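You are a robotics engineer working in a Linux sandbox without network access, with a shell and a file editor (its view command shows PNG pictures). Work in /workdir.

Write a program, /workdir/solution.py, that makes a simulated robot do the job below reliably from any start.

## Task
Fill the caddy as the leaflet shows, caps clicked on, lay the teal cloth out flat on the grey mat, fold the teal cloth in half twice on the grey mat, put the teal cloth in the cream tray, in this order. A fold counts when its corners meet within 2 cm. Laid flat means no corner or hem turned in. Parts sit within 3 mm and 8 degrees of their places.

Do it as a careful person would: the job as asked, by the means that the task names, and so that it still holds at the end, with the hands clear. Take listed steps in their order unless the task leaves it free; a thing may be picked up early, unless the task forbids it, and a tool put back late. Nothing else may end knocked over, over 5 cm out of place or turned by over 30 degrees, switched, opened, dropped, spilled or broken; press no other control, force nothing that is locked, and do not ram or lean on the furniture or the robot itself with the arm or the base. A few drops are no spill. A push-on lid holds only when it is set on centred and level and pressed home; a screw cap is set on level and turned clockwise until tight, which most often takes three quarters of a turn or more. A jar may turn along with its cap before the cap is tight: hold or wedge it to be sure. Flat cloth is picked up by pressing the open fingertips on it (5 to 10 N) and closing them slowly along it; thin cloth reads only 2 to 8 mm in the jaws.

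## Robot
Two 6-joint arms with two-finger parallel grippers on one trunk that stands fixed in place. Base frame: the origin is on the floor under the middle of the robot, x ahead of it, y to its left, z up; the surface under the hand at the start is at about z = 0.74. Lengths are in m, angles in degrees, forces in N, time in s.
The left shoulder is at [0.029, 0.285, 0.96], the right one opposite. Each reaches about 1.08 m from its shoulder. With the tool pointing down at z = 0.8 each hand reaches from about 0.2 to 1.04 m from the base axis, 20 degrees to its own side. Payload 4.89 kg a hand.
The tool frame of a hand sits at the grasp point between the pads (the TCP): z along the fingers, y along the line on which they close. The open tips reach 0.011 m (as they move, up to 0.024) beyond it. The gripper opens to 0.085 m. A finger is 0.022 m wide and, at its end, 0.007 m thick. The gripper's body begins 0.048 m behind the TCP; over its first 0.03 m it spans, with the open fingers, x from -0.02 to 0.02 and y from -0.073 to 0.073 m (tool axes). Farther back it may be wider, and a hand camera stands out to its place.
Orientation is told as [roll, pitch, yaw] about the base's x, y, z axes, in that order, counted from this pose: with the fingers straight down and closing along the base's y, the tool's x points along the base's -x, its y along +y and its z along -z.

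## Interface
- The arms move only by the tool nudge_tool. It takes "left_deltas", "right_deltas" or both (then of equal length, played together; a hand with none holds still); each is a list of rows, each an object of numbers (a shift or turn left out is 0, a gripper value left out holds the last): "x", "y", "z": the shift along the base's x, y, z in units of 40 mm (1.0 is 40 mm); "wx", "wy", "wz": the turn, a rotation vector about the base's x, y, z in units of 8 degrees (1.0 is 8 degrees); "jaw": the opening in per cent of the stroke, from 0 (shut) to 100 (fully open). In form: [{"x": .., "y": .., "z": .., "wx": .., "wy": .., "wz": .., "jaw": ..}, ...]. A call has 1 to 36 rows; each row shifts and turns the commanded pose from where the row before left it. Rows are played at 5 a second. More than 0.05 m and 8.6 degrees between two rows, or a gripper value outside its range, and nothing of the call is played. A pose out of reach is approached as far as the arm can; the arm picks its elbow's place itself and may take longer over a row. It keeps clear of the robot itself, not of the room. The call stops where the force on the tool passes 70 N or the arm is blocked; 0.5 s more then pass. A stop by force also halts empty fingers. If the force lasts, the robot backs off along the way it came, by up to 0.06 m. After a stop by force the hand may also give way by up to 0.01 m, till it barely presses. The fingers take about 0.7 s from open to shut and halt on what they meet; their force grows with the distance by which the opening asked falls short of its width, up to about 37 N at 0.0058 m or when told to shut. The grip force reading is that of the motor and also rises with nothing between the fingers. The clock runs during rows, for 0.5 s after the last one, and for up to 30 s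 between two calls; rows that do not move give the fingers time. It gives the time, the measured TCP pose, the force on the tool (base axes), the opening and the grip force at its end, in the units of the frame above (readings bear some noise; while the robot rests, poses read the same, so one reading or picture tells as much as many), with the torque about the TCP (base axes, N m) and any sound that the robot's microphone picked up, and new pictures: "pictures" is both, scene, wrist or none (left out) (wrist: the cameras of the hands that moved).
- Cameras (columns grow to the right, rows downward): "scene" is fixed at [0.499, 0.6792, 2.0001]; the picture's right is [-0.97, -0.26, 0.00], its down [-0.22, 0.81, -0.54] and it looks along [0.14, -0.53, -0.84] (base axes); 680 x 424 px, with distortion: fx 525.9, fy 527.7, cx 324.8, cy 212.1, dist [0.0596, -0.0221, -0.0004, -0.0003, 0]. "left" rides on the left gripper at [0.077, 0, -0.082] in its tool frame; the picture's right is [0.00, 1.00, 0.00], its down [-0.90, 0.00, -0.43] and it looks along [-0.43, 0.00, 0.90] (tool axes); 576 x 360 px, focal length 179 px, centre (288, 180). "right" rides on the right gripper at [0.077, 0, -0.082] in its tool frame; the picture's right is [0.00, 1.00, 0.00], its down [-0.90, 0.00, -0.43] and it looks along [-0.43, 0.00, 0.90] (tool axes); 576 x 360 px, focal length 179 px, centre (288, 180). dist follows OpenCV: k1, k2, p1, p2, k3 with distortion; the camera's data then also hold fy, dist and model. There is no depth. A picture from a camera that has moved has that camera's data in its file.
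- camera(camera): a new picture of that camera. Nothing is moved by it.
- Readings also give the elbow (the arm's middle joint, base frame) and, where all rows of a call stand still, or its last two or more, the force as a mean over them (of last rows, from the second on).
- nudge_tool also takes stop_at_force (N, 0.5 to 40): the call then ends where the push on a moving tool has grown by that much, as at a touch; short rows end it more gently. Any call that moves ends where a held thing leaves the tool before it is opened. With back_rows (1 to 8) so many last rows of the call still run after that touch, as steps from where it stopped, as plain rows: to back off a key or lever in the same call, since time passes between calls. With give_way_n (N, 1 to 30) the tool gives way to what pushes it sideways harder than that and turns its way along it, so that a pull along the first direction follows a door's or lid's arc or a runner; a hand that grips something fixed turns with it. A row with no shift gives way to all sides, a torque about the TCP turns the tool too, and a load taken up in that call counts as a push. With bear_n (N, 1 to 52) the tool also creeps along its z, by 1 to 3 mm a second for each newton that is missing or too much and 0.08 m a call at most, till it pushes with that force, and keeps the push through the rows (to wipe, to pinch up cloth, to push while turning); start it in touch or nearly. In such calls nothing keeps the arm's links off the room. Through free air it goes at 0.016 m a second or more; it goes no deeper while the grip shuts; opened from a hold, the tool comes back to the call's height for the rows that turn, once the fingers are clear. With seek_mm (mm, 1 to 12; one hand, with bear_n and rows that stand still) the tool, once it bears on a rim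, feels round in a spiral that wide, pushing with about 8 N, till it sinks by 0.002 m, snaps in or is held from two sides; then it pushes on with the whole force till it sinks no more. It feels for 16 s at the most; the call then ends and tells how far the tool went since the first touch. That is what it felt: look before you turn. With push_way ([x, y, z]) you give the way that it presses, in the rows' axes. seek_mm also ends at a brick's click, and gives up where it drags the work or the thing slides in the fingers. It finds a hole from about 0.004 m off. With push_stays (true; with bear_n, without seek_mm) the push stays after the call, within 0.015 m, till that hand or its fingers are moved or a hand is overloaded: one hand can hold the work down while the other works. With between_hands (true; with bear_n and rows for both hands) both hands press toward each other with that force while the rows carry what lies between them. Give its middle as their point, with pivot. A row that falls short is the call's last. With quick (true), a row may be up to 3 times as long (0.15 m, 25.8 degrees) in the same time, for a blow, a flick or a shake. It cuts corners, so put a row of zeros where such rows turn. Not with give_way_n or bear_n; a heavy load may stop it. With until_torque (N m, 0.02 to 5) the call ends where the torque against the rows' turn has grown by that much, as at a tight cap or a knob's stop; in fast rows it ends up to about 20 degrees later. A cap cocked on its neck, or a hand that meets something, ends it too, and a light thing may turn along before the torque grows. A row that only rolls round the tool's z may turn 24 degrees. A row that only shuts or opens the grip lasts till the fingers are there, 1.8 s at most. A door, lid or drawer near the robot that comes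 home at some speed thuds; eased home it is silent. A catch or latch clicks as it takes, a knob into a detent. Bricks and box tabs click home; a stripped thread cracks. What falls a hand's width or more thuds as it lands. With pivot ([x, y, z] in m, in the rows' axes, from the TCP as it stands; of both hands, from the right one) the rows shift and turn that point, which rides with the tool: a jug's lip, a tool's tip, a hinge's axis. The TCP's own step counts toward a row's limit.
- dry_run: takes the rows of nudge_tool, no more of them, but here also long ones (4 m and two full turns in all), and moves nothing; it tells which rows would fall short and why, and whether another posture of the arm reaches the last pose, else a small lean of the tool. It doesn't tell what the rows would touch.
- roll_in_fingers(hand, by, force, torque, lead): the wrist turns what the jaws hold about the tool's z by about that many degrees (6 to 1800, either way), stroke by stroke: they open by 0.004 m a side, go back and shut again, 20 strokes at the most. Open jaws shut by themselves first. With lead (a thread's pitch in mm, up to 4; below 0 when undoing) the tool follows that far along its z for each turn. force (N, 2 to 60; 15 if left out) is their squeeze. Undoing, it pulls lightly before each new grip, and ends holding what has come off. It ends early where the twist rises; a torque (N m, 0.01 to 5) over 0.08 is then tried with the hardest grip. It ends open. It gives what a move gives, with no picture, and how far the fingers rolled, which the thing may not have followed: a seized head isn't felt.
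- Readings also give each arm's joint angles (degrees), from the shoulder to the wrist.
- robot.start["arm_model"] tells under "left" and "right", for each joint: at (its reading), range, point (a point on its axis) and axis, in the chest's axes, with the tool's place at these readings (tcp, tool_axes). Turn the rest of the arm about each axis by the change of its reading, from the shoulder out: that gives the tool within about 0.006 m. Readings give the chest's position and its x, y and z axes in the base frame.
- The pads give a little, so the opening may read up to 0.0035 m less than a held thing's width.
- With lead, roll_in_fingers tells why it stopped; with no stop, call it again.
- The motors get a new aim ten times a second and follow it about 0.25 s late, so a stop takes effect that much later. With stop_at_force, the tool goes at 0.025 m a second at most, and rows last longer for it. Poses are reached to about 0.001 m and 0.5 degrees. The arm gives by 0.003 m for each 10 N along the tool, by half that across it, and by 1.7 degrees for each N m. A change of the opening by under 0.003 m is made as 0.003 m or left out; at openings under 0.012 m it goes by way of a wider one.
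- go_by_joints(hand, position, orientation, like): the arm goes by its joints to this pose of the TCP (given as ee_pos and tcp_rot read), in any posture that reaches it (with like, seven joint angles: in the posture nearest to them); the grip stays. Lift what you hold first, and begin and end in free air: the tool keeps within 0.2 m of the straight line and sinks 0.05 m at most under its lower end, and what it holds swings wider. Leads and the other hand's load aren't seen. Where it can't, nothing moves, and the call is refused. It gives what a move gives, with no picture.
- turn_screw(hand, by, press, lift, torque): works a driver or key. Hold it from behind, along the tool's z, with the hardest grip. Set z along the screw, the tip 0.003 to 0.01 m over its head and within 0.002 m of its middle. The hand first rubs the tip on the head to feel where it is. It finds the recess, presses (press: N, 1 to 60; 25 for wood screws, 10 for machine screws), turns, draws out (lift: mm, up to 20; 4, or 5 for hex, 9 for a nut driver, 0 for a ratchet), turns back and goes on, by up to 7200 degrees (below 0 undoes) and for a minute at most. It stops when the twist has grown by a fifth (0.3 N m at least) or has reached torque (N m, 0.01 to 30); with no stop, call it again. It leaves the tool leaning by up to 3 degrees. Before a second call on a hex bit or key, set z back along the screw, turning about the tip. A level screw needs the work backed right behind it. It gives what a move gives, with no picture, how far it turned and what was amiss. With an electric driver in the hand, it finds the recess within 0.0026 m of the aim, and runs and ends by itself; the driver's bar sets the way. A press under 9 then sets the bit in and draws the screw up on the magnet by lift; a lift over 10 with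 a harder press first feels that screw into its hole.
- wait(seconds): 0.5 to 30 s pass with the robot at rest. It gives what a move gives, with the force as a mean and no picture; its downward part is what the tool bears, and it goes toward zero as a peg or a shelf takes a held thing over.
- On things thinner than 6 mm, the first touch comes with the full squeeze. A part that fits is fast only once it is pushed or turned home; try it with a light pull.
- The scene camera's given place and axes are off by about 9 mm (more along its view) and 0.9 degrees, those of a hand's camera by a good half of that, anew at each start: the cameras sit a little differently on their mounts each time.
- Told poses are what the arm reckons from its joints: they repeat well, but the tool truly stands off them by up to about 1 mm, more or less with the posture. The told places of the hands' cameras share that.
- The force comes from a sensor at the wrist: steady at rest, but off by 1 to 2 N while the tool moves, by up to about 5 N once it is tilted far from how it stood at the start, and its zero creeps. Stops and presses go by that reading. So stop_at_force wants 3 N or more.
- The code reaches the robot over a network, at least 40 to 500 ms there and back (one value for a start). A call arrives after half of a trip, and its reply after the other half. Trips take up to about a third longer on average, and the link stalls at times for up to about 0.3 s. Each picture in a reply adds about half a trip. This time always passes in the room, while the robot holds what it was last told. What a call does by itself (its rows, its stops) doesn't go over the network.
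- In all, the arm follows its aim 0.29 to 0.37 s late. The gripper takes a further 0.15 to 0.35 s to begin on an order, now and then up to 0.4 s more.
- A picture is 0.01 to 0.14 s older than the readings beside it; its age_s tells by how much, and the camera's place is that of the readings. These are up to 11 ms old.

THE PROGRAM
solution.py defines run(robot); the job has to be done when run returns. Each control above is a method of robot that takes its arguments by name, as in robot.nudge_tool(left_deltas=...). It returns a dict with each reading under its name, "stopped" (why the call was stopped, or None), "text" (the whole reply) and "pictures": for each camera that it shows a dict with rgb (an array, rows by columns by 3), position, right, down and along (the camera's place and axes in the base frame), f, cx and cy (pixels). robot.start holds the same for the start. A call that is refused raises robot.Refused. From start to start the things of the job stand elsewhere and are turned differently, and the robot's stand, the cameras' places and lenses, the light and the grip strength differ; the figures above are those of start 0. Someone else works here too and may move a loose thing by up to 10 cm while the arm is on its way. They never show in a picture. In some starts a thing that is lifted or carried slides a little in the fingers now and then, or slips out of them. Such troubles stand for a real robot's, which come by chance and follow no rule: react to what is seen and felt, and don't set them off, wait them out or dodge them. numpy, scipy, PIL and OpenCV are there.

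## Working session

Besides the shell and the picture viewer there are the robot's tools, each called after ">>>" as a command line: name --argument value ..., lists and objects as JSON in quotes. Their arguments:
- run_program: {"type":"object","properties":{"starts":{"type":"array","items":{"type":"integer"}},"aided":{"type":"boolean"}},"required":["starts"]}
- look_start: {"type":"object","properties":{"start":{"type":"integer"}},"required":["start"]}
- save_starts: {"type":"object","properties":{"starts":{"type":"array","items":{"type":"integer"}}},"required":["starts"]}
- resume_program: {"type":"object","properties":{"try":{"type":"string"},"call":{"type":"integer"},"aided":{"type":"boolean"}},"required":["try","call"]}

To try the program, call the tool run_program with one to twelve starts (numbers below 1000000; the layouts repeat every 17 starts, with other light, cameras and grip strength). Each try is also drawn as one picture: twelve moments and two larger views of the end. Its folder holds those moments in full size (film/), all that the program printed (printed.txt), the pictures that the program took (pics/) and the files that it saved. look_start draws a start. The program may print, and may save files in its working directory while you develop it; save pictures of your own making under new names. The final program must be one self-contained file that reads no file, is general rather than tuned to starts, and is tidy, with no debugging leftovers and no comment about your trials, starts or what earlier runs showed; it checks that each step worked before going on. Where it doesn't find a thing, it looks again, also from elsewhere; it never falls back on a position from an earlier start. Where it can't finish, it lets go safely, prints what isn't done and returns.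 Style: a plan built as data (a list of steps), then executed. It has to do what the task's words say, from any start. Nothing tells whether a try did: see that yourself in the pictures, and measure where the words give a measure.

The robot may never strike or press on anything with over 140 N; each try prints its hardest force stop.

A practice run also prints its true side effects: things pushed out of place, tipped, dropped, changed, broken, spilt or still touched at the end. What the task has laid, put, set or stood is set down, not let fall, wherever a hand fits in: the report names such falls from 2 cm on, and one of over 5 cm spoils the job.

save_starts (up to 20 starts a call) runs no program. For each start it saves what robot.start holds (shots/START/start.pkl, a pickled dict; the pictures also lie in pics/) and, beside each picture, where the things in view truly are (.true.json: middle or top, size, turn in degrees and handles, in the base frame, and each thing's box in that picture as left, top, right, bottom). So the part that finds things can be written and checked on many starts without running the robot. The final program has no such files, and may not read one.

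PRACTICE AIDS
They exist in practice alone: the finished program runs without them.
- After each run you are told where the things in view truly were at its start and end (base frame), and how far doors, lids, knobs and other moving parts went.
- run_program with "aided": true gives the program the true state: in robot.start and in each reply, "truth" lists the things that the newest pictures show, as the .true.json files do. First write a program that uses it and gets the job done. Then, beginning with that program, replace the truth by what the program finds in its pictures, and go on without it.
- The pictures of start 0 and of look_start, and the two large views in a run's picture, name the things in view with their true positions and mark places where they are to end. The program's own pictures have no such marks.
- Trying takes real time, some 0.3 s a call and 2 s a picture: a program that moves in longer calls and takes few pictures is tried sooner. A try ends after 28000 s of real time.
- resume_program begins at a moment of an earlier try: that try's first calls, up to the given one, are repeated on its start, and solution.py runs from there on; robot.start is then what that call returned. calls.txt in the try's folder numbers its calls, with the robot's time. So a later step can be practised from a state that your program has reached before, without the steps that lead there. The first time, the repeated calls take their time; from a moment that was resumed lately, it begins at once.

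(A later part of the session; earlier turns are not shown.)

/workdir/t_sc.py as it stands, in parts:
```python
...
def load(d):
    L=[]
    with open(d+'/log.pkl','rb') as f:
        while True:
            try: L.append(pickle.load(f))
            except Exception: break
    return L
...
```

```bash
cd /workdir && cat > t_seam4.py <<'E'
import pickle,sys,itertools
from lib import *
R=[r for r in pickle.load(open('/tmp/seam1.pkl','rb')) if not (r['name'] in('055:99','055:106') and r['n']>200)]
n=80; steps=np.arange(n)*.0005
def contrast(r):
    G,W=r['G'][...,1],r['W']; idx=6+np.arange(n); inner,outer=G[:,:,idx+2],G[:,:,idx-2]; w=W[:,:,idx+2]
    return ndimage.uniform_filter1d((w*np.log((inner+1)/(outer+1))).sum(0)/(w.sum(0)+1e-9),3,axis=0)
t=np.linspace(0,1,130); L,Rr,S=np.meshgrid(steps,steps,np.arange(-.004,.0041,.002),indexing='ij')
K=np.clip(np.round((L[...,None]*(1-t)+Rr[...,None]*t+S[...,None]*4*t*(1-t))/.0005).astype(int),0,n-1)
C=[contrast(r) for r in R]
for cap,floor,near in ((.2,.035,.06),(.12,.02,.05),(.08,.015,.04),(.12,.0,.04)):
  base=[]
  for c in C:
    score=np.clip(c-np.where(steps<.0035,near,floor),0,cap)-.3*steps+.008*(steps==0)
    base.append(score[np.arange(130),K].mean(-1))
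  for sl,sg in itertools.product((.3,.6,1.),(1.5,3)):
    errs=[];bad=[]
    for r,b in zip(R,base):
        tot=b-sl*np.abs(L-Rr)-sg*np.abs(S); k=np.unravel_index(tot.argmax(),tot.shape); e=1000*np.array([L[k],Rr[k]])
        tt=np.where(np.abs(r['t'][:,0])>2.5,np.abs(r['t'][:,0]),np.maximum(r['t'][:,0],0)); ok=r['t'][:,1]<11
        d=(e-tt)[ok]; errs+=list(d)
        if len(d) and np.abs(d).max()>4.5: bad.append(f"{r['name']}/{r['n']}{e}")
    errs=np.array(errs); print(cap,floor,near,sl,sg,'med %.1f mad %.2f'%(np.median(errs),np.mean(np.abs(errs-np.median(errs)))),len(bad),' '.join(bad)[:170])
E
python3 t_seam4.py
```

```text
0.2 0.035 0.06 0.3 1.5 med 0.8 mad 1.60 9 050:83/268[9. 4.] 050:85/228[13.  9.] 050:85/236[ 3.5 22.5] 050:90/199[5.5 9.5] 050:92/217[17.5  0. ] 055:101/177[15.  6.] 055:105/270[13.5  8. ] 055:105/287[11.5  6.5] 0
0.2 0.035 0.06 0.3 3 med 0.9 mad 1.66 12 049:80/177[14.   8.5] 049:80/193[11.  9.] 050:83/268[9. 4.] 050:85/228[13.  9.] 050:85/236[ 3.5 22.5] 050:90/199[5.5 9.5] 050:90/223[ 6.  12.5] 050:92/217[17.5  0. ] 055:
0.2 0.035 0.06 0.6 1.5 med 0.9 mad 1.36 6 050:85/228[13.  9.] 050:90/199[5.5 9.5] 055:101/177[15.  6.] 055:105/270[13.5  8. ] 055:105/287[11.5  6.5] 055:99/198[37.5 35. ]
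0.2 0.035 0.06 0.6 3 med 1.0 mad 1.44 10 049:80/177[13.5  8.5] 049:80/193[11.  9.] 050:85/228[13.  9.] 050:85/236[4.  6.5] 050:90/199[5.5 9.5] 050:90/223[ 6. 11.] 055:101/177[14.  5.] 055:105/270[13.5  8. ] 055:
0.2 0.035 0.06 1.0 1.5 med 0.9 mad 1.48 8 049:80/185[10.5 11.5] 049:80/193[11.  9.] 050:85/228[12.5 12.5] 050:92/217[16.5 16.5] 055:101/177[15.  6.] 055:105/270[13.5  8. ] 055:105/287[11.5  6.5] 055:99/198[37.5 3
0.2 0.035 0.06 1.0 3 med 1.0 mad 1.49 9 049:80/185[10.5 11.5] 049:80/193[11.  9.] 050:85/228[12.5 12.5] 050:90/199[5.5 9.5] 050:92/217[16.5 16.5] 055:101/177[14.  5.] 055:105/270[13.5  8. ] 055:105/287[11.5  6.
0.12 0.02 0.05 0.3 1.5 med 0.9 mad 1.45 6 049:80/193[10.5 10. ] 050:90/199[6.  9.5] 055:101/177[15.  5.] 055:105/270[13.5  8. ] 055:105/287[12.5  7.5] 055:99/198[37. 36.]
0.12 0.02 0.05 0.3 3 med 1.1 mad 1.49 10 049:80/177[ 7.5 12.5] 049:80/193[10.5 10. ] 050:83/268[9.5 3. ] 050:85/228[13.  8.] 050:90/199[6.  9.5] 050:90/223[ 6.5 10. ] 055:101/177[15.  5.] 055:105/270[13.5  8. ] 
0.12 0.02 0.05 0.6 1.5 med 0.9 mad 1.45 7 049:80/193[10.5 10. ] 050:90/199[6.  9.5] 055:101/177[15.  5.] 055:105/270[13.5  8. ] 055:105/287[12.5  7.5] 055:106/198[27.5 26.5] 055:99/198[37. 36.]
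0.12 0.02 0.05 0.6 3 med 1.1 mad 1.50 9 049:80/193[10.5 10. ] 050:85/228[12.5 12.5] 050:90/199[6.  9.5] 050:90/223[ 6.5 10. ] 055:101/177[15.  5.] 055:105/270[13.5  8. ] 055:105/287[12.5  7.5] 055:106/198[27.5 
0.12 0.02 0.05 1.0 1.5 med 1.0 mad 1.42 8 049:80/193[10.5 10. ] 050:85/228[12.5 12.5] 050:92/217[16.5 12. ] 055:101/177[15.  5.] 055:105/270[13.5  8. ] 055:105/287[12.5  7.5] 055:106/198[27.5 26.5] 055:99/198[37.
0.12 0.02 0.05 1.0 3 med 1.1 mad 1.45 9 049:80/193[10.5 10. ] 050:85/228[12.5 12.5] 050:90/199[6.  9.5] 050:92/217[14. 12.] 055:101/177[15.  5.] 055:105/270[13.5  8. ] 055:105/287[12.5  7.5] 055:106/198[27.5 26
0.08 0.015 0.04 0.3 1.5 med 1.1 mad 1.45 8 049:80/193[10.5 10. ] 050:90/199[6.  9.5] 055:101/177[15.  5.] 055:105/270[13.5  8. ] 055:105/287[12.5  8. ] 055:105/296[8.5 6. ] 055:106/198[27.5 26.5] 055:99/198[37. 36
0.08 0.015 0.04 0.3 3 med 1.3 mad 1.58 12 049:80/177[ 7. 13.] 049:80/193[10.5 10. ] 050:83/268[10.  3.] 050:85/228[13.  8.] 050:90/199[6.  9.5] 050:90/223[ 6.5 10. ] 055:101/177[15.  5.] 055:105/270[13.5  8. ] 05
0.08 0.015 0.04 0.6 1.5 med 1.1 mad 1.43 7 049:80/193[10.5 10. ] 050:90/199[6.  9.5] 055:101/177[15.  5.] 055:105/270[13.5  8. ] 055:105/287[12.5  8. ] 055:106/198[27.5 26.5] 055:99/198[37. 36.]
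0.08 0.015 0.04 0.6 3 med 1.5 mad 1.54 9 049:80/193[10.5 10. ] 050:85/228[12.5 12.5] 050:90/199[6.  9.5] 050:90/223[7.  9.5] 055:101/177[15.  5.] 055:105/270[13.5  8. ] 055:105/287[12.5  8. ] 055:106/198[27.5 26
0.08 0.015 0.04 1.0 1.5 med 1.3 mad 1.44 8 049:80/193[10.5 10. ] 050:85/228[12.5 12.5] 050:92/217[14. 12.] 055:101/177[15.  5.] 055:105/270[13.5  8. ] 055:105/287[12.5  8. ] 055:106/198[27. 27.] 055:99/198[37. 36.
0.08 0.015 0.04 1.0 3 med 1.3 mad 1.47 9 049:80/193[10.5 10. ] 050:85/228[12.5 12.5] 050:90/199[6.  9.5] 050:92/217[14. 12.] 055:101/177[15.  5.] 055:105/270[13.5  8. ] 055:105/287[12.5  8. ] 055:106/198[27. 27.
0.12 0.0 0.04 0.3 1.5 med 1.0 mad 1.58 11 049:75/207[5. 2.] 049:80/169[5.  1.5] 049:80/193[10.5 10. ] 050:90/199[6.  9.5] 055:100/144[3.  4.5] 055:100/169[10.  13.5] 055:101/177[15.  5.] 055:105/270[13.5  8. ] 05
0.12 0.0 0.04 0.3 3 med 1.3 mad 1.65 14 049:75/207[5. 2.] 049:80/169[5.  1.5] 049:80/177[ 7. 13.] 049:80/193[10.5 10. ] 050:85/219[1.5 4.5] 050:85/228[13.   9.5] 050:90/199[6.  9.5] 050:90/223[ 6.  11.5] 055:10
0.12 0.0 0.04 0.6 1.5 med 1.2 mad 1.58 11 049:75/207[5. 2.] 049:80/169[5.  1.5] 049:80/193[10.5 10. ] 050:90/199[6.  9.5] 055:100/144[3.  4.5] 055:100/169[10.  13.5] 055:101/177[15.  5.] 055:105/270[13.5  8. ] 05
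0.12 0.0 0.04 0.6 3 med 1.3 mad 1.63 12 049:75/207[5. 2.] 049:80/169[5.  1.5] 049:80/177[12.  10.5] 049:80/193[10.5 10. ] 050:85/228[12.5 12.5] 050:90/199[6.  9.5] 055:100/144[3.  4.5] 055:100/169[10.  13.5] 05
0.12 0.0 0.04 1.0 1.5 med 1.3 mad 1.56 9 049:80/169[5.  1.5] 049:80/193[10.5 10. ] 050:85/228[12.5 12.5] 055:100/144[3.  4.5] 055:101/177[15.  5.] 055:105/270[13.5  8. ] 055:105/287[12.5  8. ] 055:106/198[30.5 3
0.12 0.0 0.04 1.0 3 med 1.4 mad 1.60 11 049:75/207[5. 2.] 049:80/169[5.  1.5] 049:80/177[12.  10.5] 049:80/193[10.5 10. ] 050:85/228[12.5 12.5] 050:90/199[6.  9.5] 055:100/144[3.  4.5] 055:101/177[15.  5.] 055:
```

```bash
cd /workdir && grep -n -B7 -A1 "doesn't get" runs/055_start103/log.txt | cut -c1-420; sed -n 1,115p dev/a_geom.py
```

```text
167-142  camer overview<lay_flat left 
168-143  camer overview<lay_flat right 
169-# 143 quad [0.2806 0.2969 0.2731 0.2795] 0.0102 [ 0.0033  0.0045  0.0025 -0.0004] 1.3 -4 [-0.0248  0.0043]
170-# 143 TRUE laid 0.081 0.93 [264, 283, 292, 265, 395, 385] [ 1 11  1  1] 0.766
171-# 143 TRUE hem 0.081 0.93 [264, 283, 292, 265, 395, 385] [ 1 11  1  1] 0.766
172-# 143 hem [-4.609203028161318, -1.5162324851903008]
173-144 311.9 nudge fly<capped  L [0.9544, 0.0085, 0.8801] [-1.5, -25.3, -3.3] F[0.7, 0.7, 0.2] g0.0484 0.0 R [0.7543, -0.0157, 0.8875] [0.0, -15.9, -1.4] F[-0.8, 2.3, 0.3] g0.0481 0.1 right hand out of reach, approached as far as the arm can: row 6 (row 6: the arm would meet the other arm; short by 0.015 m and 1.0 degrees)
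174:# 144 LOST the hand doesn't get to the cloth
175-145 314.8 nudge fly<capped  L [0.762, 0.2462, 0.9503] [-0.3, -0.2, -0.1] F[-0.4, -0.4, 0.0] g0.0851 0.0 
--
178-148  camer overview<lay_flat left 
179-149  camer overview<lay_flat right 
180-# 149 quad [0.2798 0.2963 0.2741 0.2794] 0.0105 [ 0.0033  0.0045  0.0022 -0.0006] 1.5 -4 [-0.0248  0.0045]
181-# 149 TRUE laid 0.0809 0.93 [264, 283, 292, 265, 395, 385] [ 1 11  1  1] 0.766
182-# 149 TRUE hem 0.0809 0.93 [264, 283, 292, 265, 395, 385] [ 1 11  1  1] 0.766
183-# 149 hem [-9.518388995214167, -1.248331307075631]
184-150 325.2 nudge fly<capped  L [0.9539, 0.0073, 0.8786] [-1.4, -25.6, -7.4] F[0.3, -0.2, 0.9] g0.0484 0.0 R [0.7517, -0.0091, 0.8841] [-0.3, -16.8, -0.8] F[-0.4, 2.0, 0.6] g0.0481 0.1 right hand out of reach, approached as far as the arm can: row 6 (row 6: the arm would meet the other arm; short by 0.007 m and 1.0 degrees)
185:# 150 LOST the hand doesn't get to the cloth
186-151 328.2 nudge fly<capped  L [0.763, 0.2454, 0.9516] [-0.1, -0.4, 0.1] F[0.0, -0.7, -0.1] g0.0851 0.2 
--
330-269  camer look_along<__init__ left 
331-270  camer look_along<__init__ right 
332-# 270 strip [0.1528 0.2931 0.1437 0.299 ] 70.8 bared [0.2593 2.3519 2.25  ] ends [0.6875 5.5   ]
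333-# 270 TRUE bare 0.0444 0.51 [24, 282, 3, 296, 299, 280] [ 7 15  6  4] 0.757
334-# 270 ERR [(7, -153, np.float64(7.0)), (-8, -136, np.float64(15.0)), (0, 146, np.float64(6.0)), (1, 143, np.float64(4.0))]
335-# 270 slides {'left': array([-0.0061, -0.0048]), 'right': array([-0.0043, -0.0048])}
336-271 580.6 nudge fly<press_on  L [0.7717, 0.0125, 0.8577] [-0.2, 0.1, -18.8] F[0.4, 0.3, -1.0] g0.0605 0.1 R [0.9601, -0.0541, 0.8591] [-2.9, 19.7, 160.7] F[-0.6, 2.5, 1.0] g0.0605 0.1 left hand out of reach, approached as far as the arm can: row 3 (row 3: the arm would meet the other arm; short by 0.01 m and 0.0 degrees) | right hand out of reach, approached as far as the arm can: row 3 (row 3: the arm would meet
337:# 271 END Lost("the hand doesn't get to the cloth")
"""Fills the cleaning caddy, then spreads the teal cloth, folds it twice and puts it in the tray."""
from collections import namedtuple

import cv2
import numpy as np
from scipy import ndimage, sparse
from scipy.optimize import least_squares
from scipy.sparse.csgraph import dijkstra
from scipy.spatial.transform import Rotation

HANDS = ("left", "right")
OTHER = {"left": "right", "right": "left"}
SIDE = {"left": 1.0, "right": -1.0}
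UP = np.array([0.0, 0.0, 1.0])
DOWNWARD = [0, 0, -1]
FINGERS_DOWN = np.diag([-1.0, 1.0, -1.0])
STROKE = 0.085

TABLE_Z = 0.74
MAT_SIDE, MAT_Z = 0.38, TABLE_Z + 0.002


class Failed(Exception):
    """A step can't be finished."""


# ---------------------------------------------------------------- geometry

def unit(v):
    return np.asarray(v, float) / max(np.linalg.norm(v), 1e-12)


def dist(a, b):
    return float(np.linalg.norm(np.subtract(a, b)))


def at(xy, z):
    return np.array([xy[0], xy[1], z], float)


def heading(degrees):
    return np.array([np.cos(np.radians(degrees)), np.sin(np.radians(degrees))])


def frame(degrees):
    return np.column_stack([heading(degrees), heading(degrees + 90)])


def bearing(v):
    return float(np.degrees(np.arctan2(v[1], v[0])))


def wrap(degrees, period=360.0):
    return (degrees + period / 2) % period - period / 2


def across(v):
    return np.array([-v[1], v[0]])


def turn(rotvec_degrees):
    return Rotation.from_rotvec(rotvec_degrees, degrees=True).as_matrix()


def rotvec(matrix):
    return Rotation.from_matrix(matrix).as_rotvec(degrees=True)


def down(yaw=0.0, lean=(0.0, 0.0)):
    """Tool axes with the fingers down; lean is the way they point off plumb, its length in degrees."""
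    return turn([lean[1], -lean[0], 0.0]) @ turn(yaw * UP) @ FINGERS_DOWN


def tip_reach(gap):
    """How far the finger tips stand beyond the TCP at this opening."""
    link = 0.0572
    return 0.024 - link + np.sqrt(link ** 2 - (gap / 2 - 0.005) ** 2)


class ArmModel:
    """Kinematics of one arm, to tell beforehand which poses it reaches."""

    def __init__(self, model, chest_position, chest_axes):
        chest = np.array(chest_axes, float).T
        self.used = [i for i, axis in enumerate(model["axis"]) if np.any(axis)]
        self.zero = np.array(model["at"])[self.used]
        self.range = np.array(model["range"])[self.used]
        self.points = np.array(model["point"])[self.used] @ chest.T + chest_position
        self.axes = np.array(model["axis"])[self.used] @ chest.T
        self.tcp = chest @ model["tcp"] + chest_position
        self.tool = chest @ np.array(model["tool_axes"]).T

    def forward(self, joints):
        rotation, shift, axes, points = np.eye(3), np.zeros(3), [], []
        for step, axis, point in zip(turn(self.axes * (joints - self.zero)[:, None]), self.axes, self.points):
            axes.append(rotation @ axis)
            points.append(rotation @ point + shift)
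            shift = shift + rotation @ (point - step @ point)
            rotation = rotation @ step
        return rotation @ self.tcp + shift, rotation @ self.tool, np.array(axes), np.array(points)

    def solve(self, position, axes, joints):
        """Joint angles for the pose, near the given ones; None if it is out of easy reach."""
        for _ in range(40):
            tcp, tool, joint_axes, points = self.forward(joints)
            error = np.r_[position - tcp, 0.3 * np.radians(rotvec(axes @ tool.T))]
            if np.linalg.norm(error) < 3e-4:
                within = np.all((joints > self.range[:, 0] + 3) & (joints < self.range[:, 1] - 3))
                return joints if within and joints[2] > 16 and 20 < joints[4] < 160 else None
            jacobian = np.vstack([np.cross(joint_axes, tcp - points).T, 0.3 * joint_axes.T])
            step = np.degrees(np.linalg.solve(jacobian.T @ jacobian + 1e-4 * np.eye(6), jacobian.T @ error))
            joints = joints + step * min(1.0, 20 / np.abs(step).max())
        return None
```

```bash
cd /workdir && cat dev/f_caddy.py
```

```text
# ---------------------------------------------------------------- filling the caddy

WORKER = "right"
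CAMERA_BEHIND = 0.077
JAW_ROOM = 0.016
SQUEEZE = 0.012
CAP_OVERLAP = 0.0105
LOOK_Z = 0.885
CARRY_HEIGHT = 0.025
TRIES = 7
# Rounds of places to look from: ahead and left of the middle of the mat, and height.
VANTAGES = (((-0.09, -0.2, 0.96), (-0.09, -0.37, 0.96), (-0.09, -0.53, 0.96), (0.04, -0.42, 0.97)),
            ((0.02, -0.2, 0.95), (-0.1, -0.05, 0.95), (-0.14, -0.29, 0.92), (-0.14, -0.46, 0.92), (0.03, -0.56, 0.95)),
            ((0.0, -0.33, 0.92), (0.05, -0.08, 0.96), (-0.06, 0.08, 0.98)))


def survey(place, wanted=None, rounds=1, gap=STROKE):
    """Notes where the caddy and the loose parts stand; looks from more places till it has seen the wanted one."""
    grid, views = place.grid(0.002), []
    grid = Grid(grid.low, (grid.xy[-1, -1, 0], place.spot(0, 0.2)[1]), grid.cell)
    before_leaflet = (grid.xy - place.mat.centre) @ heading(place.mat.yaw) < 0.17
    for number, spots in enumerate(VANTAGES, 1):
        views += [place.look_from(WORKER, place.hover(WORKER, place.spot(x, y), z, gap=gap)) for x, y, z in spots]
        if number < rounds:
            continue
        place.caddy = place.caddy or find_caddy(views, grid)
        if place.caddy is None:
            continue
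        allowed, place.standing = place.table.covers(grid.xy) & ~place.caddy.covers(grid.xy), {}
        for thing in PARTS:
            if thing not in place.placed:
                xy, quality = find_part(views, grid, thing, allowed & before_leaflet)
                if quality < 0.45 and number == len(VANTAGES):
                    xy, quality = find_part(views, grid, thing, allowed)
                    quality -= 0.25
                note('survey', thing.name, xy, round(quality, 2), off(thing, xy))  #DEV
                if quality >= 0.45:
                    place.standing[thing] = xy
        if wanted is None or wanted in place.standing:
            return
    raise Failed(f"the {wanted.name if place.caddy and wanted else 'caddy'} is not to be seen")


def pitched(yaw, pitch):
    return down(yaw, pitch * heading(yaw))


def look_down_on(place, xy, yaw=0.0, gap=STROKE, z=LOOK_Z):
    """A picture with the camera right over the point, or as near to that as the arm reaches."""
    for offset in (CAMERA_BEHIND, 0.05, 0.02):
        pose = Pose(at(xy + offset * heading(yaw), z), down(yaw), gap)
        if place.rig.reaches(WORKER, pose.position, pose.axes):
            return place.look_from(WORKER, pose, z)
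    return place.look_from(WORKER, place.hover(WORKER, xy, z, yaw, gap), z)


def measure_caddy(place, gap=STROKE, z=LOOK_Z):
    """Takes the caddy's exact place from a close view, and gives that view."""
    for tried in range(4):
        if place.caddy is None:
            survey(place, None, min(1 + tried // 2, len(VANTAGES)), gap)
        view = look_down_on(place, place.caddy.centre - [0.02 + 0.01 * tried, 0.0], gap=gap, z=z)
        place.caddy = fit_caddy(view, place.caddy)
        if place.caddy:
            return view
    raise Failed("the caddy's sockets can't be made out")


def obstacles(place, but):
    """What stands on the table, as upright cylinders: place, radius and height."""
    feet = [(thing, xy, 0.0) for thing, xy in place.standing.items() if thing != but]
    feet += [(thing, place.caddy.socket(thing.socket), z - TABLE_Z) for thing, z in place.placed.items()]
    cylinders = [(xy, max(upper, lower) / 1000, raised + top / 1000)
                 for thing, xy, raised in feet for _, top, upper, _, lower in thing.bands]
    return cylinders + [(place.caddy.socket(colour), rim + 0.003, RIM_Z - TABLE_Z) for colour, (_, _, rim) in SOCKETS.items()]


def hand_boxes(grip, half_gap, pitch):
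    """Fingers, links, body and camera of a hand with its tips at this height, as level boxes: the height of the
    underside, how far the middle lies behind the tips, and half the size."""
    sin, cos = np.sin(np.radians(pitch)), np.cos(np.radians(pitch))
    shapes = ((-0.004, 0.0, (0.012, half_gap + 0.014)), (0.034, 0.0, (0.02, half_gap + 0.032)),
              (0.07, 0.0, (0.03, 0.073)), (0.086, CAMERA_BEHIND, (0.025, 0.035)))
    return [(grip + up * cos - (back + size[0] - 0.012) * sin, up * sin + back * cos, size) for up, back, size in shapes]


def clearance(xy, yaw, behind, size, spot, radius):
    outside = np.abs((spot - xy) @ frame(yaw) + [behind, 0.0]) - size
    return np.linalg.norm(np.maximum(outside, 0), axis=-1) + np.minimum(outside.max(-1), 0) - radius


def grasp_yaw(place, thing, xy, pitch):
    """The turn of the hand that keeps it farthest from the part's neighbours."""
    boxes, others = hand_boxes(thing.grip, thing.radius + JAW_ROOM / 2, pitch), obstacles(place, thing)

    def room(yaw):
        return min([0.015] + [clearance(xy, yaw, behind, size, spot, radius) for underside, behind, size in boxes
                              for spot, radius, top in others if top > underside]) - 2e-5 * abs(yaw)

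    return max(np.arange(-90, 91, 7.5), key=room)


class Hold:
    """A part in the hand: where its foot is in the tool's axes, and where it was taken from."""

    def __init__(self, rig, thing, pitch, foot):
        self.rig, self.thing, self.pitch, self.origin, self.yaw = rig, thing, pitch, foot[:2], rig.yaw(WORKER)
        self.offset = rig.axes(WORKER).T @ (foot - rig.position(WORKER))

    def foot(self):
        return self.rig.position(WORKER) + self.rig.axes(WORKER) @ self.offset

    def pose(self, xy, z, yaw):
        """The hand's pose that has the part upright with its foot there."""
        axes = pitched(yaw, self.pitch)
        return Pose(at(xy, z) - axes @ self.offset, axes)

    def firm(self):
        return 0.0015 - SQUEEZE < self.rig.gap(WORKER) - 2 * self.thing.radius < 0.003

    def sag(self, view):
        """How far the part has slid down in the fingers; the hold takes a clear slide into account."""
        slides = np.arange(0, self.thing.height - self.thing.grip, 0.002)
        fits = [match_part(view, self.thing, self.foot() - slide * UP, 2)[1] or 0.0 for slide in slides]
        note('sag', np.round(fits, 2)[:14], inhand(self.rig, self.thing))  #DEV
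        slide = slides[np.argmax(fits)] if max(fits) > fits[0] + 0.06 else 0.0
        self.offset = self.offset - self.rig.axes(WORKER).T @ (slide * UP)
        return slide


def low_way(place, hold, goal, yaw):
    """Poses that take a held part to the goal round its neighbours rather than over them, so that it can't fall far."""
    thing, start, first_yaw = hold.thing, hold.foot()[:2], place.rig.yaw(WORKER)
    grid = Grid(np.minimum(start, goal) - 0.12, np.maximum(start, goal) + [0.03, 0.12], 0.01)
    sag = min(CARRY_HEIGHT, 0.6 * (thing.height - thing.grip))
    boxes = [(0.01 - sag, 0.0, (0.9 * thing.radius,) * 2)] + hand_boxes(thing.grip, thing.radius, hold.pitch)
    height = np.full(grid.xy.shape[:2], CARRY_HEIGHT)
    for spot, radius, top in obstacles(place, thing):
        for underside, behind, size in boxes:
            for angle in np.linspace(first_yaw, yaw, 1 + int(abs(yaw - first_yaw) / 12 + 0.8)):
                near = clearance(grid.xy, angle, behind, size, spot, radius) < 0.012
                height[near] = np.maximum(height[near], top + 0.01 - underside)
    toll = 1 + 100 * (height - CARRY_HEIGHT) + 30 * ~place.table.covers(grid.xy, -0.04)
    cells, links = np.arange(height.size).reshape(height.shape), []
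    for here, there in ((cells[1:], cells[:-1]), (cells[:, 1:], cells[:, :-1]),
                        (cells[1:, 1:], cells[:-1, :-1]), (cells[1:, :-1], cells[:-1, 1:])):
        length = dist(*grid.xy.reshape(-1, 2)[[here[0, 0], there[0, 0]]])
        links.append([length * (toll.flat[here.ravel()] + toll.flat[there.ravel()]), here.ravel(), there.ravel()])
    costs, heres, theres = (np.concatenate(column) for column in zip(*links))
    first, last = (cells[tuple(np.round(grid.index(xy)).astype(int))] for xy in (start, goal))
    onward = dijkstra(sparse.coo_matrix((costs, (heres, theres)), (height.size,) * 2), False, last, True)[1]
    way = [first]
    while way[-1] != last:
        way.append(onward[way[-1]])
    points = [start, *grid.xy.reshape(-1, 2)[way[1:-1]], goal]
    heights = ndimage.grey_closing(height.flat[[first, *way[1:-1], last]], 7, mode="nearest")
    levels, yaws, poses = TABLE_Z + np.maximum(heights[:-1], heights[1:]), np.linspace(first_yaw, yaw, len(points)), []
    for k, level in enumerate(levels):
        if k == 0 or level != levels[k - 1]:
            poses.append(hold.pose(points[k], level, yaws[k]))
        poses.append(hold.pose(points[k + 1], level, yaws[k + 1]))
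    note('way', len(points), np.round(heights * 1000).astype(int)[::2])  #DEV
    return poses


def locate(place, thing, pitch):
    """The foot of a loose part, from a close view, and the yaw at which to take it."""
    top_hides_colour = thing.bands[0][0] is None and thing.bands[0][4] > 5
    for rounds in (1, 1, 2, 2, 3):
        if thing not in place.standing:
            survey(place, thing, rounds)
        xy = place.standing[thing]
        yaw = grasp_yaw(place, thing, xy, pitch)
        view = look_down_on(place, xy - 0.07 * top_hides_colour * heading(yaw), yaw, 2 * thing.radius + JAW_ROOM)
        foot, quality = fit_part(view, thing, at(xy, TABLE_Z), 14)
        note('pick', thing.name, yaw, foot, round(quality, 2), off(thing, foot))  #DEV
        if quality > 0.62:
            place.standing[thing] = foot[:2]
            return foot, grasp_yaw(place, thing, foot[:2], pitch)
        del place.standing[thing]
    raise Failed(f"the {thing.name} doesn't stand where it can be taken")


def lower(place, position, short):
    """Lowers the hand toward a point till it is held up, and on past a mere brush. Gives the height that is left."""
    rig = place.rig
    for _ in range(4):
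        before = rig.position(WORKER)[2]
        rig.go(WORKER, Pose(position), step=0.004, stop_at_force=5)
        left = rig.position(WORKER)[2] - position[2]
        if left < short or before - rig.position(WORKER)[2] < 0.001:
            break
    return left


def let_go(place, thing):
    rig = place.rig
    rig.set_gap(**{WORKER: 2 * thing.radius + 0.009})
    here = rig.position(WORKER)
    rig.shift(0.015, **{WORKER: Pose(here + (thing.height - thing.grip + 0.01) * UP)})
    rig.shift(**{WORKER: Pose(at(here, max(LOOK_Z, rig.position(WORKER)[2])))})


def stand_down(place, hold):
    """Sets the part down on the table where it is."""
    xy = hold.foot()[:2]
    lower(place, hold.pose(xy, TABLE_Z - 0.01, place.rig.yaw(WORKER)).position, 0.014)
    place.standing[hold.thing] = xy


def pick_up(place, thing, pitch):
    """Takes the part and lifts it off the table. Gives the hold, or None if the hand is empty."""
    rig = place.rig
    foot, yaw = locate(place, thing, pitch)
    axes, slant = pitched(yaw, pitch), np.radians(pitch)
    tips = foot + at(0.006 * np.tan(slant) * heading(yaw), thing.grip + 0.011 * np.sin(slant))
    grasp = tips - tip_reach(2 * thing.radius) * axes[:, 2]
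    rig.go(WORKER, Pose(at(grasp, LOOK_Z), axes), Pose(grasp + (thing.height - thing.grip + 0.012) * UP), still=1)
    seen, quality = fit_part(rig.look(WORKER), thing, foot, 6)
    note('hover', (seen - foot) * 1000, round(quality, 2))  #DEV
    if quality < 0.5 or dist(seen, foot) > 0.005 or lower(place, grasp, 0.002) > 0.002:
        rig.go(WORKER, Pose(at(rig.position(WORKER), LOOK_Z)))
        return None
    rig.go(WORKER, Pose(grasp, axes), still=1)
    hold = Hold(rig, thing, pitch, foot)
    rig.set_gap(**{WORKER: 2 * thing.radius - SQUEEZE})
    if hold.firm() and rig.go(WORKER, Pose(grasp + CARRY_HEIGHT * UP), step=0.01, still=1) and hold.firm():
        if hold.sag(rig.look(WORKER)) == 0:
            del place.standing[thing]
            return hold
        stand_down(place, hold)
    let_go(place, thing)
    return None


def pitch_for(place, thing):
    """How far the fingers must point forward for the arm to reach the part's place in the caddy."""
    xy = place.caddy.socket(thing.socket)
    for pitch in range(0, 45, 5):
        if place.rig.reaches(WORKER, at(xy + [0.004, 0], LOOK_Z + 0.01), pitched(place.caddy.yaw, pitch)):
            break
    return pitch


def bear(place, hold, xy, yaw):
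    """Carries the part to over this point; False if it fell on the way."""
    place.rig.go(WORKER, *low_way(place, hold, xy, yaw), step=0.0145, still=1)
    if not hold.firm():
        note('SLIP', hold.foot())  #DEV
        place.standing[hold.thing] = hold.foot()[:2]
    return hold.firm()


def put_back(place, hold):
    if bear(place, hold, hold.origin, hold.yaw):
        stand_down(place, hold)


def bring_over(place, hold, beside, z):
    """Brings the part's foot just over the height z at its socket, or that far beside the socket's middle.
    Gives that point; None if the part fell."""
    rig, socket = place.rig, hold.thing.socket
    for _ in range(3):
        if not bear(place, hold, place.caddy.socket(socket) + beside, place.caddy.yaw):
            return None
        view = rig.look(WORKER)
        hold.sag(view)
        caddy = fit_caddy(view, place.caddy)
        note('over', caddy and (caddy.socket(socket) - place.caddy.socket(socket)) * 1000, int(np.sum(np.abs(fit_caddy.fit.fun) < 0.0007)))  #DEV
        if caddy and dist(caddy.socket(socket), place.caddy.socket(socket)) < 0.003:
            break
        before = place.caddy.centre
        measure_caddy(place, None, LOOK_Z + hold.thing.grip)
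        if dist(before, place.caddy.centre) < 0.003:
            rig.go(WORKER, Pose(at(hold.pose(place.caddy.socket(socket), z, 0.0).position, rig.position(WORKER)[2])))
            break
    xy = place.caddy.socket(socket) + beside
    for clear in (0.01, 0.006):
        rig.go(WORKER, hold.pose(xy, z + clear, place.caddy.yaw), step=0.015, still=1)
    return xy if hold.firm() else None


def feel_in(place, hold, xy, z):
    """Lowers the part till its foot is at the height z, feeling for the way in if it catches. False if it finds none."""
    rig, home = place.rig, hold.pose(xy, z, place.caddy.yaw).position
    if lower(place, home - 0.006 * UP, 0.009) > 0.011:
        note('SNAG', (rig.position(WORKER) - home) * 1000)  #DEV
        rig.play({WORKER: [{}] * 3}, bear_n=8, seek_mm=4, push_way=DOWNWARD)
    note('seat', (rig.position(WORKER) - home) * 1000)  #DEV
    return rig.position(WORKER)[2] < home[2] + 0.007


def shows(place, view, thing, z):
    """Whether the view shows the part in its socket, with its foot at this height."""
    xy = place.caddy.socket(thing.socket)
    foot, quality = fit_part(view, thing, at(xy, z), 4)
    note('sits', thing.name, (foot[:2] - xy) * 1000, round(quality, 2), true_of(thing))  #DEV
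    return quality > thing.match and dist(foot[:2], xy) < 0.006


def sits(place, thing, z):
    """Looks at the part's socket from above, and if that leaves a doubt, from two sides."""
    return shows(place, measure_caddy(place), thing, z) or any(
        shows(place, look_down_on(place, place.caddy.socket(thing.socket) + beside, z=LOOK_Z + 0.02), thing, z)
        for beside in ([-0.12, 0.0], [-0.07, 0.1]))


def set_in_socket(place, thing):
    for _ in range(TRIES):
        hold = pick_up(place, thing, pitch_for(place, thing))
        if hold is None:
            continue
        xy = bring_over(place, hold, 0.0, RIM_Z)
        if xy is not None and not feel_in(place, hold, xy, SOCKET_FLOOR_Z):
            put_back(place, hold)
        let_go(place, thing)
        if sits(place, thing, SOCKET_FLOOR_Z):
            place.standing.pop(thing, None)
            place.placed[thing] = SOCKET_FLOOR_Z
            return
    raise Failed(f"the {thing.name} can't be put in")


def press_home(place, snaps):
    """Pushes down harder and harder till a cap has snapped on since this count of snaps."""
    rig = place.rig
    for force in (18, 26, 36):
        rig.play({WORKER: [{}] * 8}, bear_n=force, push_way=DOWNWARD)
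        note('press', force, rig.snaps - snaps)  #DEV
        if rig.snaps > snaps:
            break
    rig.go(WORKER, Pose(rig.position(WORKER) + 0.002 * UP), step=0.003)


def put_cap_on(place, colour):
    rig, thing, host = place.rig, CAPS[colour], BOTTLES[colour]
    seat, snaps = SOCKET_FLOOR_Z + host.height - CAP_OVERLAP, place.rig.snaps
    for _ in range(TRIES):
        view = look_down_on(place, place.caddy.socket(colour))
        neck, quality = fit_part(view, host, at(place.caddy.socket(colour), SOCKET_FLOOR_Z), 4)
        beside = neck[:2] - place.caddy.socket(colour)
        note('neck', beside * 1000, round(quality, 2), off(host, neck))  #DEV
        if quality < 0.55 or np.linalg.norm(beside) > 0.003:
            measure_caddy(place)
            continue
        hold = pick_up(place, thing, pitch_for(place, host))
        if hold is None:
            continue
        xy = bring_over(place, hold, beside, seat + CAP_OVERLAP)
        if xy is not None:
            if feel_in(place, hold, xy, seat):
                press_home(place, snaps)
            if rig.snaps == snaps and hold.firm():
                put_back(place, hold)
        let_go(place, thing)
        if sits(place, thing, seat):
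            if rig.snaps == snaps:
                top = tips_over(place, WORKER, place.caddy.socket(colour), seat + thing.height - MAT_Z, down())
                place.fly(LOOK_Z, **{WORKER: Pose(top.position + 0.012 * UP, top.axes, 0.0)})
                lower(place, top.position - 0.005 * UP, 0.01)
                press_home(place, snaps)
                let_go(place, thing)
            if rig.snaps > snaps:
                place.standing.pop(thing, None)
                place.placed[thing] = seat
                return
    raise Failed(f"the {thing.name} can't be clicked on")


def check_caddy(place):
    """Looks the filled caddy over, and puts back what has come out of it meanwhile."""
    views = [measure_caddy(place), look_down_on(place, place.caddy.centre - [0.14, 0.03], z=LOOK_Z + 0.02)]
    for thing in [*CAPS.values(), *TOOLS]:
        z = place.placed[thing]
        if not (any(shows(place, view, thing, z) for view in views) or sits(place, thing, z)):
            del place.placed[thing]
            if thing in TOOLS:
                set_in_socket(place, thing)
            else:
                put_cap_on(place, thing.socket)
```

```bash
cd /workdir && cat dev/d_parts.py; cat t_r2.py
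```

```text
# ---------------------------------------------------------------- finding the caddy and its parts

# A part is round. Its bands run from the top down, in mm: (colour, upper height, radius, lower height, radius).
# grip is the height at which the finger tips take it, socket the colour of its place in the caddy,
# and match how well its drawing must fit there to tell it from the empty place.
Part = namedtuple("Part", "name socket match radius height grip bands")


def part(name, socket, match, grip, *bands):
    return Part(name, socket, match, max(max(b[2], b[4]) for b in bands) / 1000, bands[0][1] / 1000, grip / 1000, bands)


def bottle(name, colour, radius, height):
    return part(name, colour, 0.68, height - 38, ("pale", height, 7, height - 13, 7),
                (colour, height - 13, radius - 3, height - 15.5, radius), (colour, height - 15.5, radius, 36, radius),
                ("pale", 36, radius, 15, radius), (colour, 15, radius, 0, radius))


def cap(colour, radius):
    return part(colour + " cap", colour, 0.82, 4, (colour, 20, radius, 0, radius))


BOTTLES = {"green": bottle("lens polish bottle", "green", 13, 65), "red": bottle("alcohol bottle", "red", 15, 73),
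           "blue": bottle("screen spray bottle", "blue", 17, 83)}
CAPS = {"green": cap("green", 11), "red": cap("red", 13), "blue": cap("blue", 15)}
TOOLS = [
    part("putty pot", "pale", 0.77, 22, ("pale", 42, 16, 35, 16), ("pale", 35, 16, 32, 19), ("pale", 32, 19, 0, 19)),
    part("air blower", "orange", 0.85, 23, (None, 82, 2, 54, 4), ("orange", 54, 11, 40, 21), ("orange", 40, 21, 0, 21)),
    part("swab tube", "yellow", 0.55, 28, ("pale", 54, 11.5, 47, 11.5), ("yellow", 47, 11.5, 44, 14),
         ("yellow", 44, 14, 37, 14), ("pale", 37, 14, 16, 14), ("yellow", 16, 14, 0, 14)),
    part("lens brush", "purple", 0.72, 24, (None, 69, 8, 62, 10), (None, 62, 10, 41, 8), ("purple", 41, 9.5, 38.5, 11),
         ("purple", 38.5, 11, 0, 11))]
PARTS = [*BOTTLES.values(), *CAPS.values(), *TOOLS]

# Sockets by colour: the place in the caddy's own axes and the radius of the coloured rim.
SOCKETS = {"pale": (-0.028, -0.079, 0.0225), "purple": (-0.028, -0.027, 0.0145), "orange": (-0.028, 0.027, 0.0245),
           "yellow": (-0.028, 0.081, 0.0175), "green": (0.028, -0.06, 0.0165), "red": (0.028, 0.0, 0.0185),
           "blue": (0.028, 0.06, 0.0205)}
CADDY_HALF = np.array([0.058, 0.108])
RIM_Z, SOCKET_FLOOR_Z = TABLE_Z + 0.02, TABLE_Z + 0.0045


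class Caddy(namedtuple("Caddy", "centre yaw")):
    def socket(self, colour):
        x, y, _ = SOCKETS[colour]
        return self.centre + x * heading(self.yaw) + y * heading(self.yaw + 90)

    def covers(self, xy, margin=0.0):
        local = (xy - self.centre) @ frame(self.yaw)
        return np.all(np.abs(local) < CADDY_HALF + margin, -1)


def overhead(views, grid, colour, z, favour=0):
    """A colour's likeness on the level z, averaged over the views that see each cell; favour is that of near ones."""
    total, count = 0.0, 0.0
    for view in views:
        pixels = grid.pixels(view, z)
        weight = view.sees(pixels) / np.linalg.norm(lifted(grid.xy, z) - view.origin, axis=-1) ** favour
        total, count = total + view.sample(pixels, view.colour(colour)) * weight, count + weight
    return (total / np.maximum(count, 1e-9)).astype(np.float32)


def ring_mean(image, grid, inner, outer):
    reach = int(outer / grid.cell) + 1
    radius = np.hypot(*np.mgrid[-reach:reach + 1, -reach:reach + 1]) * grid.cell
    kernel = ((radius >= inner) & (radius <= outer)).astype(np.float32)
    return cv2.filter2D(image, -1, kernel / kernel.sum(), borderType=cv2.BORDER_CONSTANT)


def find_table(views, mat):
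    """The outline of the table top: the rectangle around the wood that joins the mat."""
    grid = Grid(mat.centre - [0.6, 1.0], mat.centre + [0.6, 1.0], 0.005)
    wood = cv2.morphologyEx((overhead(views, grid, "wood", TABLE_Z) > 0.5).astype(np.uint8), cv2.MORPH_OPEN, disc(2))
    labels, _ = ndimage.label(wood | (np.abs(grid.xy - mat.centre).max(-1) < MAT_SIDE / 2 + 0.02))
    top = (labels == labels[tuple(grid.index(mat.centre).astype(int))]) & (wood > 0)
    local = (grid.xy[top] - mat.centre) @ frame(mat.yaw)
    return Table(mat, *np.percentile(local, [0.2, 99.8], axis=0))


class Table(namedtuple("Table", "mat low high")):
    def covers(self, xy, margin=0.0):
        local = (xy - self.mat.centre) @ frame(self.mat.yaw)
        return np.all((local > self.low - margin) & (local < self.high + margin), -1)


def find_caddy(views, grid):
    """The caddy, roughly: where the rims of all colours stand in their pattern."""
    rims = {}
    for colour, (_, _, radius) in SOCKETS.items():
        image = overhead(views, grid, colour, RIM_Z)
        rims[colour] = (ring_mean(image, grid, radius - 0.003, radius + 0.002)
                        - ring_mean(image, grid, radius + 0.004, radius + 0.008))
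    found = []
    for yaw in np.arange(-180, 180, 3.0):
        origin = Caddy(np.zeros(2), yaw)
        score = sum(ndimage.shift(rim, -np.round(origin.socket(colour) / grid.cell), order=0)
                    for colour, rim in rims.items()) / len(rims)
        found.append((score.max(), yaw, grid.best(score)))
    score, yaw, centre = max(found, key=lambda f: f[0])
    find_caddy.score = score  #DEV
    return Caddy(centre, yaw) if score > 0.13 else None


def fit_caddy(view, caddy):
    """The caddy's exact place from the rims in a close view; None if they aren't about where they were."""
    angles = np.arange(0, 360, 7.5)
    spokes = np.column_stack([np.cos(np.radians(angles)), np.sin(np.radians(angles))])
    bright = view.rgb.max(2)
    values = np.r_[caddy.centre, caddy.yaw]
    for reach, tolerance in ((0.007, 0.0015), (0.003, 0.0005), (0.0025, 0.0003)):
        now, steps, marks = Caddy(values[:2], values[2]), np.linspace(-reach, reach, 29), {}
        for colour, (_, _, radius) in SOCKETS.items():
            def pixels(offset):
                points = now.socket(colour) + spokes[:, None] * (radius + steps + offset)[:, None]
                return view.project(lifted(points, RIM_Z))
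            middle = pixels(0)
            ridge = view.sample(middle, bright) - np.maximum(*(view.sample(pixels(o), bright) for o in (-0.003, 0.003)))
            ridge = ridge * (view.sample(middle, view.colour(colour)) > 0.3) * view.sees(middle)
            weight = np.clip(ridge - 0.5 * ridge.max(1, keepdims=True), 0, None) + 1e-9
            points = now.socket(colour) + spokes * (radius + weight @ steps / weight.sum(1))[:, None]
            marks[colour] = points[ridge.max(1) > 15]

        def misfit(v):
            return np.concatenate([np.linalg.norm(points - Caddy(v[:2], v[2]).socket(colour), axis=1) - SOCKETS[colour][2]
                                   for colour, points in marks.items()])

        if sum(map(len, marks.values())) < 40:
            return None
        fit = least_squares(misfit, values, loss="cauchy", f_scale=tolerance, x_scale=[0.001, 0.001, 1])
        values = fit.x
    fit_caddy.fit = fit; fit_caddy.marks = marks  #DEV
    return Caddy(values[:2], values[2]) if np.sum(np.abs(fit.fun) < 0.0007) >= 45 else None


def draw_part(view, thing, foot):
    """How the part would look standing there: the picture's window, its colours in it, and the rim around it."""
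    box = np.array(np.meshgrid([-1, 1], [-1, 1], [0, 1])).reshape(3, -1).T
    corners = view.project(foot + box * [thing.radius + 0.007, thing.radius + 0.007, thing.height])
    low, high = np.floor(corners.min(0)).astype(int), np.ceil(corners.max(0)).astype(int)
    if np.any(high - low > 260):
        return None
    fine = (np.stack(np.meshgrid(np.arange(2 * (high[0] - low[0])), np.arange(2 * (high[1] - low[1]))), -1) - 0.5) / 2
    rays = view.rays(low + fine)
    slope = (rays[..., :2] / np.minimum(rays[..., 2:], -1e-3)).astype(np.float32)
    free, nearest, layers = np.ones(fine.shape[:2], bool), np.inf, {}
    for colour, top, top_radius, bottom, bottom_radius in thing.bands:
        gap = np.inf
        for share in np.linspace(0, 1, int(top - bottom) // 2 + 2):
            z = foot[2] + (top + share * (bottom - top)) / 1000
            offset = slope * np.float32(z - view.origin[2]) + (view.origin[:2] - foot[:2]).astype(np.float32)
            gap = np.minimum(gap, np.hypot(offset[..., 0], offset[..., 1])
                             - np.float32(top_radius + share * (bottom_radius - top_radius)) / 1000)
        if colour:
            layers[colour] = layers.get(colour, False) | (free & (gap < 0))
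        free, nearest = free & (gap >= 0), np.minimum(nearest, gap)

    def shrink(mask):
        return cv2.resize(mask.astype(np.float32), tuple(high - low), interpolation=cv2.INTER_AREA)

    return low, {colour: shrink(mask) for colour, mask in layers.items()}, shrink(nearest < 0.005)


def match_part(view, thing, foot, reach):
    """Shifts the part's drawing by up to reach pixels to where it fits best: the new foot and the fit, 0 to 1."""
    drawn = draw_part(view, thing, foot)
    if drawn is None:
        return foot, None
    low, layers, near = drawn
    window = np.stack(np.meshgrid(np.arange(-reach, near.shape[1] + reach), np.arange(-reach, near.shape[0] + reach)), -1)
    seen = view.sample(window + low, view.clear)
    body = sum(layers.values())
    if body.sum() < 12 or cv2.matchTemplate(seen, body, cv2.TM_CCORR)[reach, reach] < 0.6 * body.sum():
        return foot, None
    score, weights = 0.0, 0.0
    for colour, layer in layers.items():
        image = view.sample(window + low, view.colour(colour)) * seen
        region = near if colour != "pale" or len(layers) == 1 else body
        weight = np.sqrt(layer.sum()) * (0.7 if colour == "pale" else 1.0)
        both = cv2.matchTemplate(image, layer, cv2.TM_CCORR)
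        either = cv2.matchTemplate(image, region, cv2.TM_CCORR) + cv2.matchTemplate(seen, layer, cv2.TM_CCORR)
        score, weights = score + weight * 2 * both / (either + 1), weights + weight
    score = score / weights
    if list(layers) == ["pale"]:
        outline = cv2.morphologyEx(body, cv2.MORPH_GRADIENT, disc(1))
        edges = view.sample(window + low, view.colour("edge"))
        score = score * (0.3 + 0.7 * cv2.matchTemplate(edges, outline, cv2.TM_CCORR) / outline.sum())
    row, column = np.unravel_index(np.argmax(score), score.shape)
    shift = np.array([column, row], float) - reach
    for axis, line, k in ((0, score[row], column), (1, score[:, column], row)):
        if 0 < k < 2 * reach:
            shift[axis] += 0.5 * (line[k - 1] - line[k + 1]) / min(line[k - 1] - 2 * line[k] + line[k + 1], -1e-9)
    level = foot + 0.7 * thing.height * UP
    return at(view.on_plane(view.project(level) + shift, level[2]), foot[2]), float(score.max())


def fit_part(view, thing, foot, reach=8):
    for pixels in (reach, 2, 1):
        foot, quality = match_part(view, thing, foot, pixels)
        if quality is None:
            return foot, 0.0
    return foot, quality


def find_part(views, grid, thing, allowed):
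    """The place, among the allowed cells, that looks most like the part standing on the table, and how much so."""
    coloured = [band for band in thing.bands if band[0]]
    score = 0.0
    for colour in dict.fromkeys(band[0] for band in coloured):
        _, top, _, _, radius = next(band for band in coloured if band[0] == colour)
        image = overhead(views, grid, colour, TABLE_Z + top / 1000)
        score = score + (ring_mean(image, grid, 0, radius / 1000)
                         - 0.7 * ring_mean(image, grid, radius / 1000 + 0.004, radius / 1000 + 0.01))
    score, found = score * allowed, []
    for _ in range(4):
        xy = grid.best(score)
        score[np.linalg.norm(grid.xy - xy, axis=-1) < 0.015] = 0
        fits = [fit for fit in (match_part(view, thing, at(xy, TABLE_Z), 3) for view in views) if fit[1] is not None]
        if fits:
            quality = np.array([q for _, q in fits])
            found.append((quality.sum() / (len(fits) + 0.15), np.median([foot[:2] for foot, _ in fits], 0)))
    return max(found, key=lambda f: f[0])[::-1] if found else (None, 0.0)


import pickle,numpy as np
from lib import *
class R: start=pickle.load(open('runs/050_start86/log.pkl','rb'))[2]
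rig=Rig(R)
def margin(h,xy,ax,gap=.046,height=0):
    p=at(xy,MAT_Z+height)-tip_reach(gap)*ax[:,2]+0.011*abs(ax[2,0])*UP
    o=at(unit(p[:2]-rig.models[h].points[0,:2]),0)
    for d in np.arange(.1,-.2,-.005):
        if rig.reaches(h,p+d*o,ax) and rig.reaches(h,p+d*o+.03*UP,ax): return int(round(d*1000))
for m in [(.883,-.085),(.833,-.035),(.833,.015),(.833,.065),(.783,-.035),(.783,.015),(.783,.065)]:
    m=np.array(m)
    for T,left in ((60,0),(60,.04),(50,.04),(40,.04),(70,.04)):
        sg=1 if m[1]<.03 else -1; a=sg*T; op='left' if sg>0 else 'right'; cl=OTHER[op]
        c=m+[-.018,sg*left]; first=a-90*sg
        print(m,T,left,[margin(op,c+.063*heading(a),facing(first,s)[op]) for s in (30,15)],margin(cl,c-.07*heading(a),facing(first,0)[cl]),end=' || ')
    print()
```

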